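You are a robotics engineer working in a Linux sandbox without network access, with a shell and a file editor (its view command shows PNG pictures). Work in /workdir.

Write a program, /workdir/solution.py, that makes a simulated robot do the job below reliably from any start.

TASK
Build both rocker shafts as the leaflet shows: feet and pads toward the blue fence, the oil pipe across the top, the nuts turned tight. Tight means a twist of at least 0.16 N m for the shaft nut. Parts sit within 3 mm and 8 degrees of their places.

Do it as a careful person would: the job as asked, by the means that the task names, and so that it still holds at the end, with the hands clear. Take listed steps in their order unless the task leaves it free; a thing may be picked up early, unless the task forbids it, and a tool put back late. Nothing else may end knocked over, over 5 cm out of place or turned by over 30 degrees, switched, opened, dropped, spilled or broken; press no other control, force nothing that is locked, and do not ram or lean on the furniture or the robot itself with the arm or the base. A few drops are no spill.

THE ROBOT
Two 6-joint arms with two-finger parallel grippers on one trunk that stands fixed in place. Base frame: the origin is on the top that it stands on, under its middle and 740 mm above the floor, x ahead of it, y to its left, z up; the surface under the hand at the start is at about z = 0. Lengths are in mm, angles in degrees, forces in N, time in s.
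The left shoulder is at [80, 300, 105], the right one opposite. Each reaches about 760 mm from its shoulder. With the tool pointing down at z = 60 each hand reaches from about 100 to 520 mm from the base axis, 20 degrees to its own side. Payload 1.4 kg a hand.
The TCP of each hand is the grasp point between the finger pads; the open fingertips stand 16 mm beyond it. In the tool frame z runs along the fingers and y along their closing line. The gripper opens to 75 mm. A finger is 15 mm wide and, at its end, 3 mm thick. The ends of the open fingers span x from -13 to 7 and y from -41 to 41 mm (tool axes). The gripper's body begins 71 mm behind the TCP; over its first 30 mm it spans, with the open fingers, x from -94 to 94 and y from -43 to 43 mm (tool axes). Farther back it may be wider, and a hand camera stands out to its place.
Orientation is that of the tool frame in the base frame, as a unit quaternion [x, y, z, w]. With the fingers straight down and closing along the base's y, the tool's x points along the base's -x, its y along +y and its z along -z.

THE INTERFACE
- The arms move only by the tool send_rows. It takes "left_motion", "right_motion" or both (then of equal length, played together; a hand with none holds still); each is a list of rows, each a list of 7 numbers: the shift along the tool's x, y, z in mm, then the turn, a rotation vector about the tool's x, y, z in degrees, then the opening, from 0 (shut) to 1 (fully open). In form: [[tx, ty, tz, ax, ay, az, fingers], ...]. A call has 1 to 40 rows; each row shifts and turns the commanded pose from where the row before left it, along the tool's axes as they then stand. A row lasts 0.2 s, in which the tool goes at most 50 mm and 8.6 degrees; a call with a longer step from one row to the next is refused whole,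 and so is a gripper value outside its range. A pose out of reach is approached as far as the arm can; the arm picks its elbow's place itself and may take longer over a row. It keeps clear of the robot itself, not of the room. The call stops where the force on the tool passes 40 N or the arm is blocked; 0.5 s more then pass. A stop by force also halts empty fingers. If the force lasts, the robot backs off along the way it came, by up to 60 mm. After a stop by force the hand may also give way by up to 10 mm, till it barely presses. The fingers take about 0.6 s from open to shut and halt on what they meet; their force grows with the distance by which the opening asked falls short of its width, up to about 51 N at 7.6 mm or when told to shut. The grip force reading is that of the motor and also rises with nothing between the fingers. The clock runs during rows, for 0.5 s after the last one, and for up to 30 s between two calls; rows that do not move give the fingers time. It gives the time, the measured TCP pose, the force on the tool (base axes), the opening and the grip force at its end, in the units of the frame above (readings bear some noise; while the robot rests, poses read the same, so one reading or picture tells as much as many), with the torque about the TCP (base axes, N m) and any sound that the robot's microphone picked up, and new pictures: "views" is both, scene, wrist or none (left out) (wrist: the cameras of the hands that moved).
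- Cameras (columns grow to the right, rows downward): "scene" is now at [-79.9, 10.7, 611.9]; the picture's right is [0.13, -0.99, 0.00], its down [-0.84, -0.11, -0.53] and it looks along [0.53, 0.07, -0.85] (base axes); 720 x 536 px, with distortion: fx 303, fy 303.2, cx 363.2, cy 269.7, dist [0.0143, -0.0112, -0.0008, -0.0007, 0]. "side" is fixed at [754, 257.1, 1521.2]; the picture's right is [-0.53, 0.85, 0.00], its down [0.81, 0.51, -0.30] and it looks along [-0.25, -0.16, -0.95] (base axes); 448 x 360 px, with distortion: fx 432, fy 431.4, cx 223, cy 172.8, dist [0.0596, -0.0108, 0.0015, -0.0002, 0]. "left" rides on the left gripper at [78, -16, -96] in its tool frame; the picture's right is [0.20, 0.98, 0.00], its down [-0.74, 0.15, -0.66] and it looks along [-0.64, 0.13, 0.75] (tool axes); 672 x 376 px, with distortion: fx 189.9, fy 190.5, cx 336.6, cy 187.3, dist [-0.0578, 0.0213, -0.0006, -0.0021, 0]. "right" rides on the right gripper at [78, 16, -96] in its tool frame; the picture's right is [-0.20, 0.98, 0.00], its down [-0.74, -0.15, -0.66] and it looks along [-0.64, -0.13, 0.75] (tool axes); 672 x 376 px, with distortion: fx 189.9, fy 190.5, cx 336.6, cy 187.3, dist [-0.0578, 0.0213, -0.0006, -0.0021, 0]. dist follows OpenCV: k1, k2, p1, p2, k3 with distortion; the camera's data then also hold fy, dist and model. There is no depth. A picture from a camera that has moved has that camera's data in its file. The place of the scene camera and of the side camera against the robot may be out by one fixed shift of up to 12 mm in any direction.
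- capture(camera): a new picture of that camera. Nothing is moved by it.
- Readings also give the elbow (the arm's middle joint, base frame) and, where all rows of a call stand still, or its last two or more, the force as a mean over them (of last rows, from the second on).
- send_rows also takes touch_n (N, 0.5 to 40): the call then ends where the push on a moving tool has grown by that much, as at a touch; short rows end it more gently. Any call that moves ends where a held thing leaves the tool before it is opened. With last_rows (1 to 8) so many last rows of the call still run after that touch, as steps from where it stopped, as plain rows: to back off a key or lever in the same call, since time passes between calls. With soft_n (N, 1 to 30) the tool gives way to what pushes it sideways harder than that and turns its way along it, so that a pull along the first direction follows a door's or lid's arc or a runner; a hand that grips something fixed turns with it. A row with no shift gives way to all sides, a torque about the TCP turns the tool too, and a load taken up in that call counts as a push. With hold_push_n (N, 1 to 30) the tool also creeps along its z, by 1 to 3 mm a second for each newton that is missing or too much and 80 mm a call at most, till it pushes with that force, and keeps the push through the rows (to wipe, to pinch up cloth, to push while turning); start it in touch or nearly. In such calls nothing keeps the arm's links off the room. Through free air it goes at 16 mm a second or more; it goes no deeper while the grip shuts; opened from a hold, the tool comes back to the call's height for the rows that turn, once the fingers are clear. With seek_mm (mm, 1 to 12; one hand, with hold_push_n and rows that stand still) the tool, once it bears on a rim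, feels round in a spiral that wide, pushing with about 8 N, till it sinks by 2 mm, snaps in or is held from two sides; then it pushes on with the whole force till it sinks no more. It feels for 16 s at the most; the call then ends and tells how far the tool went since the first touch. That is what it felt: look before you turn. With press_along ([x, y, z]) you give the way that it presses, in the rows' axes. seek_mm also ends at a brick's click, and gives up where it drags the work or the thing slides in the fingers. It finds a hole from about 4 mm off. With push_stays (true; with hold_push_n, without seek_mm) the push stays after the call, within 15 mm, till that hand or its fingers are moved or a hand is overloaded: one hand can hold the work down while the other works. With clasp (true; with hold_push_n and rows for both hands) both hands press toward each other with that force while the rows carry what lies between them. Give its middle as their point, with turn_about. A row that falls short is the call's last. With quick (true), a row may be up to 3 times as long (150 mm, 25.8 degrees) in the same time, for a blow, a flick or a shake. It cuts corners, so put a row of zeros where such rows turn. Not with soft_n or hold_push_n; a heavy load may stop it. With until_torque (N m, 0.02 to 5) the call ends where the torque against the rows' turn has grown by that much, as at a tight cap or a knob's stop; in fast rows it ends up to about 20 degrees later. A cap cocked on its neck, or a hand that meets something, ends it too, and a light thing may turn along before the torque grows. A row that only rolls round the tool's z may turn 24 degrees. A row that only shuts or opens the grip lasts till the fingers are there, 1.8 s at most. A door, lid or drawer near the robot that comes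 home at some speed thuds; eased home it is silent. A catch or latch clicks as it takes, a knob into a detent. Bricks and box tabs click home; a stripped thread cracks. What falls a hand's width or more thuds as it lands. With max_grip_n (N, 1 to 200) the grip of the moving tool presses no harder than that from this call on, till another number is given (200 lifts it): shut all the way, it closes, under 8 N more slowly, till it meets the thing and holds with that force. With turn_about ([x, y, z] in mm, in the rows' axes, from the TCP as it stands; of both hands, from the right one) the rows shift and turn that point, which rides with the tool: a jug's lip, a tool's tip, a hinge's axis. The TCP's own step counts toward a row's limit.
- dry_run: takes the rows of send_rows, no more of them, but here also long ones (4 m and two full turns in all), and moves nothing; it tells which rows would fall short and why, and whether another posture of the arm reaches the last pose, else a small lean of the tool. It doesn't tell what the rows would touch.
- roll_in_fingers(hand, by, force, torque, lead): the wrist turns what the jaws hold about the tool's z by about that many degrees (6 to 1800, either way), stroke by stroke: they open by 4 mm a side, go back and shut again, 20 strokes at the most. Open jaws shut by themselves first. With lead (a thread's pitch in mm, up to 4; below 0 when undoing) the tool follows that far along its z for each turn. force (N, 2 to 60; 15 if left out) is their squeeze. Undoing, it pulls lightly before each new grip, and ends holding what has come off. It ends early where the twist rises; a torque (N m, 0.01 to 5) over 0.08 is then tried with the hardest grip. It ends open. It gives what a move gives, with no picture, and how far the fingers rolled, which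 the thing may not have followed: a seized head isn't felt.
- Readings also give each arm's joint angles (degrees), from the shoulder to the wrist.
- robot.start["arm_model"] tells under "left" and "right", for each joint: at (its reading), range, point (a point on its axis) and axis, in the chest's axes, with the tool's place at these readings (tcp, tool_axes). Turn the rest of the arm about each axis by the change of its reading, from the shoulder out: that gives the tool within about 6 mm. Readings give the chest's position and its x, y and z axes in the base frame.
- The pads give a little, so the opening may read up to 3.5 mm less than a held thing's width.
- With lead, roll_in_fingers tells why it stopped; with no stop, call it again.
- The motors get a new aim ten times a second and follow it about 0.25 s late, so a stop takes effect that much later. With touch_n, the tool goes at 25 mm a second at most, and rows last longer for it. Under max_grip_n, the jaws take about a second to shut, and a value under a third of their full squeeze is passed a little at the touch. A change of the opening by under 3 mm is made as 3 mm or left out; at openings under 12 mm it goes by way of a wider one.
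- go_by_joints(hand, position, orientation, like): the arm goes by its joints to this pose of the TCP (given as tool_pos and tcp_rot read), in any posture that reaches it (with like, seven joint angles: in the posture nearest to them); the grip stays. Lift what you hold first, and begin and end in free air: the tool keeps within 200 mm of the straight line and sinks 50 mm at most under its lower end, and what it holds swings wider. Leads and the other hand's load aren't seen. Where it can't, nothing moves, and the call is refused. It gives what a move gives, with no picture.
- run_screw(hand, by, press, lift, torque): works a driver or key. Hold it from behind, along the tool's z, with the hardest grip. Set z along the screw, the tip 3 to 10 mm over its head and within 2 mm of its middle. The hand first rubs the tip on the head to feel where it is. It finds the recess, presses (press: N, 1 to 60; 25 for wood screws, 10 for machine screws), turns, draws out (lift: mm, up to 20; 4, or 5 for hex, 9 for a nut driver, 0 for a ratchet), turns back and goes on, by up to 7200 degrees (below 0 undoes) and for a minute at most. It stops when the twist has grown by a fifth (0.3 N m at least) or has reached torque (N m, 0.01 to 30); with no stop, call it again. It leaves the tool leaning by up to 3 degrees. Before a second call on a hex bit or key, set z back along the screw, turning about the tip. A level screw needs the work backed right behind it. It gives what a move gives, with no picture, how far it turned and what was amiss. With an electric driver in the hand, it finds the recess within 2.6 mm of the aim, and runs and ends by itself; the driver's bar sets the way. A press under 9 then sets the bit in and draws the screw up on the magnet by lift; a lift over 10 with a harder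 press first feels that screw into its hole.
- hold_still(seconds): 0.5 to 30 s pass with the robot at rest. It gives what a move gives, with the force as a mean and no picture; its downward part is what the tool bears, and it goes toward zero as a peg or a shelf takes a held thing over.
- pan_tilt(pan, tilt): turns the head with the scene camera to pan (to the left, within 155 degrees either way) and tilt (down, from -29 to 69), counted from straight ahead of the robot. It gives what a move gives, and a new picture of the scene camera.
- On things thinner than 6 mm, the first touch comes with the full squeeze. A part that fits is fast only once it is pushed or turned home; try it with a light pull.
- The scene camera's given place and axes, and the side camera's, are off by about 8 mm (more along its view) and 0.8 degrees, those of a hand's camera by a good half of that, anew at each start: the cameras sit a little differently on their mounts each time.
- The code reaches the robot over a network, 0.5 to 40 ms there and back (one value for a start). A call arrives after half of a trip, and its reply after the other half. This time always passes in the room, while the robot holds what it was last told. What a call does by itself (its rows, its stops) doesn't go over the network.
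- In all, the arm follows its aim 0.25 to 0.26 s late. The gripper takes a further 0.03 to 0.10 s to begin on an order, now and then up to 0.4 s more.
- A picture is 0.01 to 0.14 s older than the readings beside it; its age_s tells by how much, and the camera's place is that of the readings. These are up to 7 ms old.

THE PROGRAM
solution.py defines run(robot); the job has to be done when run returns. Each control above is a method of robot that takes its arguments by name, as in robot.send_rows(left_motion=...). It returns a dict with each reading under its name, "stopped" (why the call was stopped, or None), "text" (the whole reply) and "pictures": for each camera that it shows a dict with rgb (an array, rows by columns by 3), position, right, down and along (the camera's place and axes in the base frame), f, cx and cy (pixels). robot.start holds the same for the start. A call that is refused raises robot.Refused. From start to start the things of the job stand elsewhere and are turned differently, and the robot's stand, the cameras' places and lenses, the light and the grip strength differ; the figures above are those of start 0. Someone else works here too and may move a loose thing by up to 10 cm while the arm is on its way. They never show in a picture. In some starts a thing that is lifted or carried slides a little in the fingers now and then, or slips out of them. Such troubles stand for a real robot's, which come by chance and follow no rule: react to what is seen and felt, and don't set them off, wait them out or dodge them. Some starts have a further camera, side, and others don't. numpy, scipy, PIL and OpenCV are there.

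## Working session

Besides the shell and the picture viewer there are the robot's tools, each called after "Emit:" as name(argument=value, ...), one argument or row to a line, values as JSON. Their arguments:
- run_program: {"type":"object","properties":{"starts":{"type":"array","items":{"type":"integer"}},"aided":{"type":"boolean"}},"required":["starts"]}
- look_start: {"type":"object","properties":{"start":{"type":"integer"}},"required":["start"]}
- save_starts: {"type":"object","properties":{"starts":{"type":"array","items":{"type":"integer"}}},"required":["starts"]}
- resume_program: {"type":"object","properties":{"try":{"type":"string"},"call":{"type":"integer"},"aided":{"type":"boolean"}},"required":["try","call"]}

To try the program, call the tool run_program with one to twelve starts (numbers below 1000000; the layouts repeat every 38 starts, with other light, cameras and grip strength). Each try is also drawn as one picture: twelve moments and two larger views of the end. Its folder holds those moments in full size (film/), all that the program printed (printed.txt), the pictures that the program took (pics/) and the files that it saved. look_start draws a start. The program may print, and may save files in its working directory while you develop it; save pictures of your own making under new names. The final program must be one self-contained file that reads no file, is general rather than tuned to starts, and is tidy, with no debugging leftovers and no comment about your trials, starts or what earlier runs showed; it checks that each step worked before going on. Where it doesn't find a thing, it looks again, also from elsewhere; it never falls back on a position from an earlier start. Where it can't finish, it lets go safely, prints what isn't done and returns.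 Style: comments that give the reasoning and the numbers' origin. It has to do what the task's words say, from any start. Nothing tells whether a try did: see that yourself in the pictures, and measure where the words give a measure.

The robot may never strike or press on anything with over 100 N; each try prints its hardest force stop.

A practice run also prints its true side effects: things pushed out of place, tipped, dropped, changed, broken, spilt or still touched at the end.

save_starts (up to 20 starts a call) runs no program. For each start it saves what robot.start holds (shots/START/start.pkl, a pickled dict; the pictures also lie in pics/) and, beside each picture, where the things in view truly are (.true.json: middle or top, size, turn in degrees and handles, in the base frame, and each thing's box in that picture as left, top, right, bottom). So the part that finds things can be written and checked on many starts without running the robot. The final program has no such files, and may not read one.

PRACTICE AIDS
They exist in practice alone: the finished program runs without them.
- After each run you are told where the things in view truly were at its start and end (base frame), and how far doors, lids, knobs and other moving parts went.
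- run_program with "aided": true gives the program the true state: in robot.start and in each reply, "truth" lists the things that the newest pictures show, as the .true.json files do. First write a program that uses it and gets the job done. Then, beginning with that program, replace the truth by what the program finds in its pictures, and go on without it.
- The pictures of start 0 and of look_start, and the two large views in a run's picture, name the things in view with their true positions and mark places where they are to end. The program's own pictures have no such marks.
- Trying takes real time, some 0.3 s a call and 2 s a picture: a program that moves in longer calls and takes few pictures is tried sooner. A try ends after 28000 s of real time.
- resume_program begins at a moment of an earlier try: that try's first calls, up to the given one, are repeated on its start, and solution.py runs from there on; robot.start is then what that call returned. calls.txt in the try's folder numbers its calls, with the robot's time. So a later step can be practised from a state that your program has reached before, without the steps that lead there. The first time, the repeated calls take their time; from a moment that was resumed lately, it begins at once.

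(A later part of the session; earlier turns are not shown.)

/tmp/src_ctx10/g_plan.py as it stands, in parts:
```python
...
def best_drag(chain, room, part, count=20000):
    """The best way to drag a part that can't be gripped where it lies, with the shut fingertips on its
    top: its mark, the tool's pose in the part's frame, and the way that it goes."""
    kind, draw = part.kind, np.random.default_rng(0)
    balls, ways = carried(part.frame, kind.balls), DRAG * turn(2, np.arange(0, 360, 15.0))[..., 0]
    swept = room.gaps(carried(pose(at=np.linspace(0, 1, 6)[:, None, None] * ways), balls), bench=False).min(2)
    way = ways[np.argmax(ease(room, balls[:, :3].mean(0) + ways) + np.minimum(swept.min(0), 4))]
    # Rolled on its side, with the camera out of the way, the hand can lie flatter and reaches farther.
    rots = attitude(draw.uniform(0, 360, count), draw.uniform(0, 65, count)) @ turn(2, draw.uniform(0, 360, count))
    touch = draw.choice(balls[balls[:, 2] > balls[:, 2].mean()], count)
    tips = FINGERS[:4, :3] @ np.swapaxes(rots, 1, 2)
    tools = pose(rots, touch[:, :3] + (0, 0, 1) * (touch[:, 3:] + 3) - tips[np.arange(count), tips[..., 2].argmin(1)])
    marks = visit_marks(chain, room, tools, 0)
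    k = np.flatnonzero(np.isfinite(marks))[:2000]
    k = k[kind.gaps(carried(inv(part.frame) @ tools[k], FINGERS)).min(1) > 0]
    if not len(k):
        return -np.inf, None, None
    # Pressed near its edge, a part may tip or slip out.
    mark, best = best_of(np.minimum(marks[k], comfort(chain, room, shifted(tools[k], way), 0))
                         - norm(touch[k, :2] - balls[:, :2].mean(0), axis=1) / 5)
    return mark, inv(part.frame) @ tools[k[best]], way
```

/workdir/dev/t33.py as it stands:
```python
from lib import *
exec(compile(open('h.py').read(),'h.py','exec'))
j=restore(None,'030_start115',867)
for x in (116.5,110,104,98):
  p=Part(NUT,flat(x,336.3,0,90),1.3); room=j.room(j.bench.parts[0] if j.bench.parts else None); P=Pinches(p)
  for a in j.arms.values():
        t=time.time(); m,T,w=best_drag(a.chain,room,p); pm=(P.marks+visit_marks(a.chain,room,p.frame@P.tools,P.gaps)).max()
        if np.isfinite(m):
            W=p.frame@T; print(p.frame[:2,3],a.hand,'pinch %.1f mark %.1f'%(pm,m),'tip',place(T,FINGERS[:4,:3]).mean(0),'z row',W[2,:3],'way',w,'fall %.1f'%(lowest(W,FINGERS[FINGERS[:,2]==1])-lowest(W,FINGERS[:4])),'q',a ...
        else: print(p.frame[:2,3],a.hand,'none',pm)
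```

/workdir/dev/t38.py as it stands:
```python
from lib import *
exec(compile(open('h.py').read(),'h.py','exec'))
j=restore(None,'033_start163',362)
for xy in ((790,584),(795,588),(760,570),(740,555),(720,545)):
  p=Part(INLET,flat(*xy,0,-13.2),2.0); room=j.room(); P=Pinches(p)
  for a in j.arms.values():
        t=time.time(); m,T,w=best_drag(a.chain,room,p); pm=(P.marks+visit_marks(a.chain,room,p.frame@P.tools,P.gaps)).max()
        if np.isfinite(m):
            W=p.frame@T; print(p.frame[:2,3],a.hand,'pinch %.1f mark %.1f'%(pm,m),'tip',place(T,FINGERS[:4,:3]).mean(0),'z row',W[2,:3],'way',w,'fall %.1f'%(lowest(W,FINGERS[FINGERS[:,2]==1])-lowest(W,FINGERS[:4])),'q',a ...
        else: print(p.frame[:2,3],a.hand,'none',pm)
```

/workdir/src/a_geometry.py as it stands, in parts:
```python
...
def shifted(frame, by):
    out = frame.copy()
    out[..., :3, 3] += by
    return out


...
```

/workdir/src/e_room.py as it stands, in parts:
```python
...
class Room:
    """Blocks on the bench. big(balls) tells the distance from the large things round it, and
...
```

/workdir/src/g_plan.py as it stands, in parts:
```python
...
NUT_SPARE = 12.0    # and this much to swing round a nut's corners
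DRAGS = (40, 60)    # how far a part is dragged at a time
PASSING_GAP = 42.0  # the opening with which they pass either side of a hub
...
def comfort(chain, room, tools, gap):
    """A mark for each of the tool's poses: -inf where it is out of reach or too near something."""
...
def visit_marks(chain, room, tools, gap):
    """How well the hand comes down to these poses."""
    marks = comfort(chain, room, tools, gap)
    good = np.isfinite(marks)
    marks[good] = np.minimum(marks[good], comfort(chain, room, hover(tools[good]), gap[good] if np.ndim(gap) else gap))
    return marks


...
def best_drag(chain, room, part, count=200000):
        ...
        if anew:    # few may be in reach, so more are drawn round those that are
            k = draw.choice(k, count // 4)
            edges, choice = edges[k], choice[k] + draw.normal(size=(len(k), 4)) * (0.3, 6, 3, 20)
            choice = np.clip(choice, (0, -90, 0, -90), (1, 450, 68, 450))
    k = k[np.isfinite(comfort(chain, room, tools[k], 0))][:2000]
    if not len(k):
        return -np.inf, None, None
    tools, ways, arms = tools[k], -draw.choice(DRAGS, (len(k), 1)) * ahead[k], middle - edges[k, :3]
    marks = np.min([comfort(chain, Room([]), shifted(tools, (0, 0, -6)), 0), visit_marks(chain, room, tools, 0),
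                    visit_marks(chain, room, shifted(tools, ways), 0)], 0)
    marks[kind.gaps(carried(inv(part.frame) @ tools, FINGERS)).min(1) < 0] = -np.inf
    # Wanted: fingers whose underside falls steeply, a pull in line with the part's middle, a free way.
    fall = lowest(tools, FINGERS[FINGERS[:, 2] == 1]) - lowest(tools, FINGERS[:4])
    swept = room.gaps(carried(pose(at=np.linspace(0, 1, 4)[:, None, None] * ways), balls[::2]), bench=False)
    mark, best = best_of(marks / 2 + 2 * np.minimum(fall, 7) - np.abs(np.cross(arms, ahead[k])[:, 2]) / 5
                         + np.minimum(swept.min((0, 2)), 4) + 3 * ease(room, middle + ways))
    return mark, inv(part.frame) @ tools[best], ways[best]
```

```bash
cd /workdir/dev; cat ctx.sh; grep -E "examine|TROUBLE|plan|shift|dragged|see |grasp|set down|chosen|STOP" ../runs/034_start163/notes.txt | cut -c1-250
```

```text
#!/bin/bash
# ctx.sh run first last : notes between two call numbers
awk -v a=$2 -v b=$3 '$1>=a && $1<=b' /workdir/runs/$1/notes.txt | grep -v "${4:-  found}" | cut -c1-${5:-190}
 391 p13  TROUBLE no inlet rocker is in sight
 413 p20  examine inlet rocker [465. 445.   0.] 8.00
 417 p22  examine inlet rocker [379.1 362.7   0. ] 8.00
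 421 p24  examine inlet rocker [587.5 200.    0. ] 8.00
 425 p26  examine inlet rocker [446.8 367.4  11.7] 8.00
 429 p28  examine inlet rocker [418.6 339.   11.7] 8.00
 485 p56  plan inlet rocker [None]
 488 p58  examine inlet rocker [793.7 581.1   0. ] 40.41 at [792.7 579.6  -0. ] lean 0.00 yaw -14.13 [7.  0.  0.7]
 488 p58  plan inlet rocker [None]
 488 p58    shift -1.53 left [792.7 579.6] lean 0.00 DRAG [ 0.   0.9 -0.5] [-51.1   2.3  27.7] [-59.5  -7.6  -0. ]
 491 p59    see inlet rocker [-0.   0.2 -0.  -0.  -0.  -0.  -1.   1.9  1. ] 0.73 colour 0.00
 494 p60    see inlet rocker [-0.2  0.1 -0.1 -0.  -0.  -0.   0.1  1.  -0.5] 0.65 colour False
 494 p60    grasp off [-0.8 -0.5 -0.3  0.1  0.8 -0.3]
 495 p60    dragged [-57.4  -7.6  11.8] [ 8.9  2.9 -1.9]
 502 p62  examine inlet rocker [735.9 578.4   0. ] 39.61 at [786.4 585.3  -0. ] lean 0.00 yaw -5.43 [7.2 0.  0.1]
 502 p62  plan inlet rocker [None]
 502 p62    shift -0.86 left [786.4 585.3] lean 0.00 DRAG [ 0.   0.9 -0.5] [-51.6   7.5  28.3] [-59.7  -5.5  -0. ]
 505 p63    see inlet rocker [ 0.   0.2 -0.1 -0.   0.  -0.   0.5 -2.  -0.2] 0.76 colour 0.00
 508 p64    see inlet rocker [-0.2 -0.2 -0.1  0.  -0.  -0.   0.7  1.1 -0.3] 0.65 colour False
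 509 p64    grasp off [-0.  -0.5  0.1  0.4  0.4 -0.3]
 510 p64    dragged [-57.4  -5.4   8. ] [ 9.2  3.6 -3. ]
 517 p66  examine inlet rocker [731.2 580.8   0. ] 39.38 at [775.7 585.9  -0. ] lean 0.00 yaw 0.83 [7.2 0.  0. ]
 517 p66  plan inlet rocker [None]
 517 p66    shift 0.20 left [775.7 585.9] lean 0.00 DRAG [-0.   0.8 -0.6] [-50.9   8.1  29.3] [-59.9  -3.5  -0. ]
 520 p67    see inlet rocker [-0.   0.1 -0.1 -0.  -0.  -0.   0.8  0.2 -0.2] 0.73 colour 0.00
 526 p68    see inlet rocker [-0.2  0.6 -0.4 -0.1 -0.  -0.   0.   0.7  0.2] 0.67 colour False
 530 p68    grasp off [ 0.2  8.  -4.7 -0.7  0.5  0.4]
 531 p68    dragged [-60.3  -3.1   1.6] [ 7.6  3.6 -1.1]
 538 p70  examine inlet rocker [720.  583.9   0. ] 39.41 at [773.2 587.9  -0. ] lean 0.00 yaw 4.12 [7.1 0.  0. ]
 538 p70  plan inlet rocker [None]
 538 p70    shift 0.54 left [773.2 587.9] lean 0.00 DRAG [-0.   0.8 -0.6] [-52.3   8.1  29.7] [-59.7  -5.9  -0. ]
 541 p71    see inlet rocker [ 0.   0.1 -0.1 -0.   0.  -0.   0.2 -1.3 -0.1] 0.74 colour 0.00
 547 p72    see inlet rocker [-0.1 -0.3 -0.2  0.  -0.  -0.   1.5  0.8  0. ] 0.69 colour False
 549 p72    grasp off [-0.1 -2.   0.9  0.2 -0.1 -0. ]
 550 p72    dragged [-51.8  -3.8  17.7] [ 8.4  3.9 -0.6]
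 556 p74  examine inlet rocker [718.6 582.1   0. ] 45.48 at [725.8 582.3   0. ] lean 0.00 yaw 4.89 [6.6 0.  0. ]
 556 p74  plan inlet rocker [None]
 556 p74    shift 0.05 left [725.8 582.3] lean 0.00 DRAG [-0.1  0.8 -0.6] [-10.5  -0.3  30.3] [-40.   -0.3  -0. ]
 559 p75    see inlet rocker [ 0.  -0.1  0.1  0.   0.  -0.   1.5 -1.   0.2] 0.76 colour 0.00
 562 p76    see inlet rocker [-0.3  0.1  0.   0.  -0.  -0.  -0.3  1.4  0.3] 0.62 colour False
 563 p76    grasp off [-0.2 -0.3  0.3  0.3  0.6  0.1]
 564 p76    dragged [-32.9  -1.1  17. ] [ 7.1  2.5 -1.4]
 570 p78  examine inlet rocker [686.5 581.7   0. ] 50.46 at [706. 583.   0.] lean 0.00 yaw 9.35 [7. 0. 0.]
 570 p78  plan inlet rocker [None]
 570 p78    shift 1.30 left [706. 583.] lean 0.00 DRAG [-0.1 -0.7 -0.7] [-7.8 -4.  31.8] [-28.8 -27.7  -0. ]
 573 p79    see inlet rocker [ 0.   0.6  0.4 -0.1  0.  -0.   0.5  1.2 -0.5] 0.77 colour 0.00
 576 p80    see inlet rocker [-0.3 -0.2 -0.2 -0.  -0.   0.   0.9 -0.8 -0. ] 0.67 colour False
 580 p80    grasp off [-0.3 -1.1 -0.8  0.1  0.5 -0.1]
 581 p80    dragged [-24.2 -25.3  15.5] [8.6 3.8 0.2]
 587 p82  examine inlet rocker [675.9 560.    0. ] 52.73 at [693.9 570.9   0. ] lean 0.00 yaw 6.31 [7.1 0.  0. ]
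 587 p82  plan inlet rocker [None]
 587 p82    shift 1.16 left [693.9 570.9] lean 0.00 DRAG [-0.5 -0.6 -0.6] [-3.6 11.1 31.5] [-27.1 -29.4  -0. ]
 590 p83    see inlet rocker [ 0.2  0.3  0.3 -0.   0.  -0.  -0.  -0.3 -0.5] 0.68 colour 0.00
 594 p84    see inlet rocker [-0.   0.2 -0.1 -0.   0.  -0.   1.1  0.1  0.3] 0.66 colour False
 594 p84    grasp off [-0.3 -0.3  0.1  0.4  0.5  0.1]
 595 p84    dragged [-22.5 -27.5  13.1] [ 9.   2.9 -0.7]
 601 p86  examine inlet rocker [664.7 546.3   0. ] 52.31 at [681.1 557.5   0. ] lean 0.00 yaw 11.20 [6.8 0.  0. ]
 601 p86  TROUBLE the inlet rocker can't be got into a good grip
 618 p91  plan inlet rocker [None]
 618 p91    shift -1.21 left [681.1 557.5] lean 0.00 DRAG [ 0.2 -0.5 -0.8] [-8.8 -0.9 33.6] [-36.5 -16.4  -0. ]
 622 p92    see inlet rocker [-0.   0.1  0.2 -0.   0.  -0.  -0.4  2.7  0.9] 0.81 colour 0.00
 625 p93    see inlet rocker [-0.5  0.1  0.1 -0.  -0.  -0.   1.7 -1.9 -1.1] 0.74 colour False
 627 p93    grasp off [-0.2  0.5 -1.1 -0.4  0.5 -0.1]
 628 p93    dragged [-30.3 -14.   16.9] [9.3 4.7 0.8]
 634 p95  examine inlet rocker [644.8 543.5   0. ] 59.14 at [658.3 552.1   0. ] lean 0.00 yaw 20.05 [7.3 0.  0. ]
 634 p95  plan inlet rocker [None]
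 634 p95    shift -2.30 left [658.3 552.1] lean 0.00 DRAG [-0.6  0.3 -0.7] [-9.5 -0.3 32.9] [-37.9 -12.8  -0. ]
 637 p96    see inlet rocker [ 0.4 -0.2  0.4  0.   0.  -0.  -0.8 -0.2 -0.2] 0.74 colour 0.00
 641 p97    see inlet rocker [ 0.3 -0.1  0.2 -0.  -0.  -0.   0.5 -0.2 -0.2] 0.64 colour False
 641 p97    grasp off [ 0.7 -0.2  0.2  0.1 -0.  -0.2]
 642 p97    dragged [-27.8  -9.9  16.6] [10.   3.   0.2]
 649 p99  examine inlet rocker [619.7 538.6   0. ] 48.50 at [637.4 543.5  -0. ] lean 0.00 yaw 14.79 [7.9 0.  0. ]
 649 p99  plan inlet rocker [None]
 649 p99    shift -1.21 left [637.4 543.5] lean 0.00 DRAG [ 0.2 -0.5 -0.8] [-3.3  1.  33.7] [-38.6 -10.5  -0. ]
 652 p100   see inlet rocker [-0.1  0.3  0.5 -0.   0.  -0.  -1.4  0.2  0.3] 0.82 colour 0.00
 656 p101   see inlet rocker [-0.2  0.2  0.3 -0.   0.  -0.   0.4 -0.1 -0.5] 0.71 colour False
 656 p101   grasp off [-0.6  0.1 -0.4  0.2  0.2 -0.4]
 657 p101   dragged [-30.8  -8.8  17.8] [7.6 3.6 0. ]
 663 p103 examine inlet rocker [597.2 533.    0. ] 44.32 at [619.9 547.5  -0. ] lean 0.00 yaw 11.02 [7.4 0.  0. ]
 663 p103 plan inlet rocker [None]
 663 p103   shift -0.76 left [619.9 547.5] lean 0.00 DRAG [-0.4  0.4 -0.8] [-6.6  3.2 33.8] [-55.9  21.9  -0. ]
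 666 p104   see inlet rocker [ 0.1 -0.   0.1  0.   0.   0.   0.3 -4.6 -0.5] 0.72 colour 0.00
 669 p105   see inlet rocker [-0.1 -0.   0.   0.   0.   0.  -0.3  0.8  0.7] 0.66 colour False
 669 p105   grasp off [-0.8 -0.4  1.3  0.2 -0.5  0.4]
 670 p105   dragged [-41.5  21.3  18.3] [7.3 3.3 2.1]
 676 p107 examine inlet rocker [566.8 559.6   0. ] 42.82 at [588.9 564.8  -0. ] lean 0.00 yaw 37.87 [7.5 0.  0. ]
 676 p107 plan inlet rocker [None]
 676 p107   shift 0.73 left [588.9 564.8] lean 0.00 DRAG [-0.6  0.1 -0.8] [-3.  -0.  34.2] [-49.3 -34.2  -0. ]
 679 p108   see inlet rocker [ 0.2 -0.1  0.3  0.  -0.  -0.   0.2  2.2  0.2] 0.76 colour 0.00
 683 p109   see inlet rocker [ 0.2  0.3  0.3 -0.  -0.  -0.   0.8 -1.8 -0.3] 0.61 colour False
 687 p109   grasp off [-0.7 -0.  -1.4  0.3  0.1  0.2]
 688 p109   dragged [-40.  -26.2  16.2] [6.6 3.6 1.4]
 694 p111 examine inlet rocker [543.7 532.7   0. ] 50.91 at [560.8 546.4   0. ] lean 0.00 yaw 39.04 [7.2 0.  0. ]
 694 p111 plan inlet rocker [None]
 694 p111   shift 1.49 left [560.8 546.4] lean 0.00 DRAG [ 0.1 -0.5 -0.9] [-5.8  6.6 34.4] [-58.4  13.8  -0. ]
 697 p112   see inlet rocker [-0.1  0.3  0.5 -0.  -0.  -0.   0.7 -0.8 -0.4] 0.83 colour 0.00
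 700 p113   see inlet rocker [-0.   0.3  0.4  0.   0.  -0.   0.   0.2 -0.1] 0.75 colour False
 704 p113   grasp off [ 0.3 -0.8 -0.4  0.1 -0.2 -0. ]
 705 p113   dragged [-49.2  13.7  13.4] [5.7 4.5 1.4]
 711 p115 examine inlet rocker [508.2 551.6   0. ] 56.53 at [519.2 558.9   0. ] lean 0.00 yaw 46.17 [6.8 0.  0. ]
 711 p115 plan inlet rocker [None]
 711 p115   shift 17.41 left [519.2 558.9] lean 0.00 tool [-0.2 -0.2 -1. ] at [-3.1  2.  22.6] skew [-10.5  -3.8  -0.6] gap 54.00 to [447.7  98.3   0. ] lean 0.00
 714 p116   see inlet rocker [ 0.1  0.1  0.5  0.   0.  -0.   0.2  0.  -0.4] 0.75 colour 0.00
 719 p117   see inlet rocker [ 0.  -0.1  0.   0.  -0.  -0.  -0.4  0.3 -0.2] 0.62 colour False
 719 p117   grasp off [-0.1 -1.2  0.3 -0.4 -0.4 -0.2]
 724 p117   set down [-0.7 -3.4  4.6 -0.1  0.1  0.3]
 731 p119 examine inlet rocker [451.  107.6   0. ] 60.52 at [446.1 102.4   0. ] lean 0.00 yaw -125.11 [7. 0. 0.]
 731 p119 plan inlet rocker [24]
 731 p119   chosen 23.50 left [446.1 102.4] pitch 30 heading 155.00 to [485.7 392.2] -134.85 drop 0.00
 734 p120   see inlet rocker [ 0.  -0.   0.1 -0.   0.   0.   0.7  0.6 -0.2] 0.72 colour 0.00
 737 p121   see inlet rocker [-0.1  0.  -0.  -0.   0.   0.  -0.1 -0.3  0.4] 0.65 colour False
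 737 p121   grasp off [-0.4  0.5 -0.4  0.2 -0.1  0.1]
```

```bash
cd /workdir/dev; export OMP_NUM_THREADS=1; ./px <<'EOF'
sub('src/g_plan.py','DRAGS = (40, 60)    # how far a part is dragged at a time','DRAGS = (40, 65, 100)   # how far a part may be dragged at a time')
sub('src/g_plan.py','''    marks = np.min([comfort(chain, Room([]), shifted(tools, (0, 0, -6)), 0), visit_marks(chain, room, tools, 0),
                    visit_marks(chain, room, shifted(tools, ways), 0)], 0)''','''    marks = np.min([comfort(chain, Room([]), shifted(tools, (0, 0, -6)), 0)]
                   + [visit_marks(chain, room, shifted(tools, share * ways), 0) for share in (0, 0.5, 1)], 0)''')
sub('src/g_plan.py','np.linspace(0, 1, 4)[:, None, None] * ways','np.linspace(0, 1, 6)[:, None, None] * ways')
EOF
python t38.py; python t33.py; ./mk2.sh h.py e15.py
```

```text
[790. 584.] left pinch -inf mark -2.6 tip [-41.   11.4  21. ] z row [-0.1  0.9 -0.5] way [-99.8  -5.8  -0. ] fall 3.9 q [24.9 75.4 34.6 10.5 18.7 98.1] 2.9s
[790. 584.] right none -inf
[795. 588.] left pinch -inf mark -4.4 tip [-39.4   7.7  21. ] z row [-0.1  0.9 -0.4] way [-99.6  -8.6  -0. ] fall 3.7 q [24.3 78.1 29.6 11.3 17.  92.8] 2.7s
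[795. 588.] right none -inf
[760. 570.] left pinch -inf mark -0.7 tip [-6.2 -0.8 21. ] z row [-0.   0.8 -0.5] way [-40.  -1.  -0.] fall 5.0 q [ 22.1  73.   35.8  16.8  17.1 102.7] 3.0s
[760. 570.] right none -inf
[740. 555.] left pinch -inf mark 1.8 tip [ 2.4  2.3 22. ] z row [ 0.  -0.8 -0.6] way [-34.3 -20.6  -0. ] fall 6.4 q [ 22.2  72.1  32.6  26.3  -7.3 -96. ] 3.1s
[740. 555.] right none -inf
[720. 545.] left pinch -inf mark 3.4 tip [ 1.3  1.2 22. ] z row [ 0.1 -0.7 -0.7] way [-34.7 -19.9  -0. ] fall 7.2 q [ 22.4  65.7  42.1  27.9  -5.8 -98.7] 3.1s
[720. 545.] right none -inf
[116.5 336.3] left none -inf
[116.5 336.3] right pinch -inf mark 20.1 tip [ 0.  0. 21.] z row [-0.7  0.3 -0.6] way [ 42.2 -90.7  -0. ] fall 7.2 q [ 74.4  62.6  43.1  31.3 -31.4  -6.2] 1.7s
[110.  336.3] left none -inf
[110.  336.3] right pinch -inf mark 19.7 tip [ 0.1  0.  21. ] z row [-0.7  0.2 -0.6] way [ 40.8 -91.3  -0. ] fall 7.7 q [ 75.8  62.6  41.7  33.8 -29.   -9.4] 1.5s
[104.  336.3] left none -inf
[104.  336.3] right pinch -inf mark 18.2 tip [-0. -0. 21.] z row [-0.7  0.4 -0.6] way [ 47.  -88.3  -0. ] fall 6.6 q [ 74.6  62.2  45.5  28.4 -34.5  -3.2] 1.7s
[ 98.  336.3] left none -inf
[ 98.  336.3] right none -inf
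```

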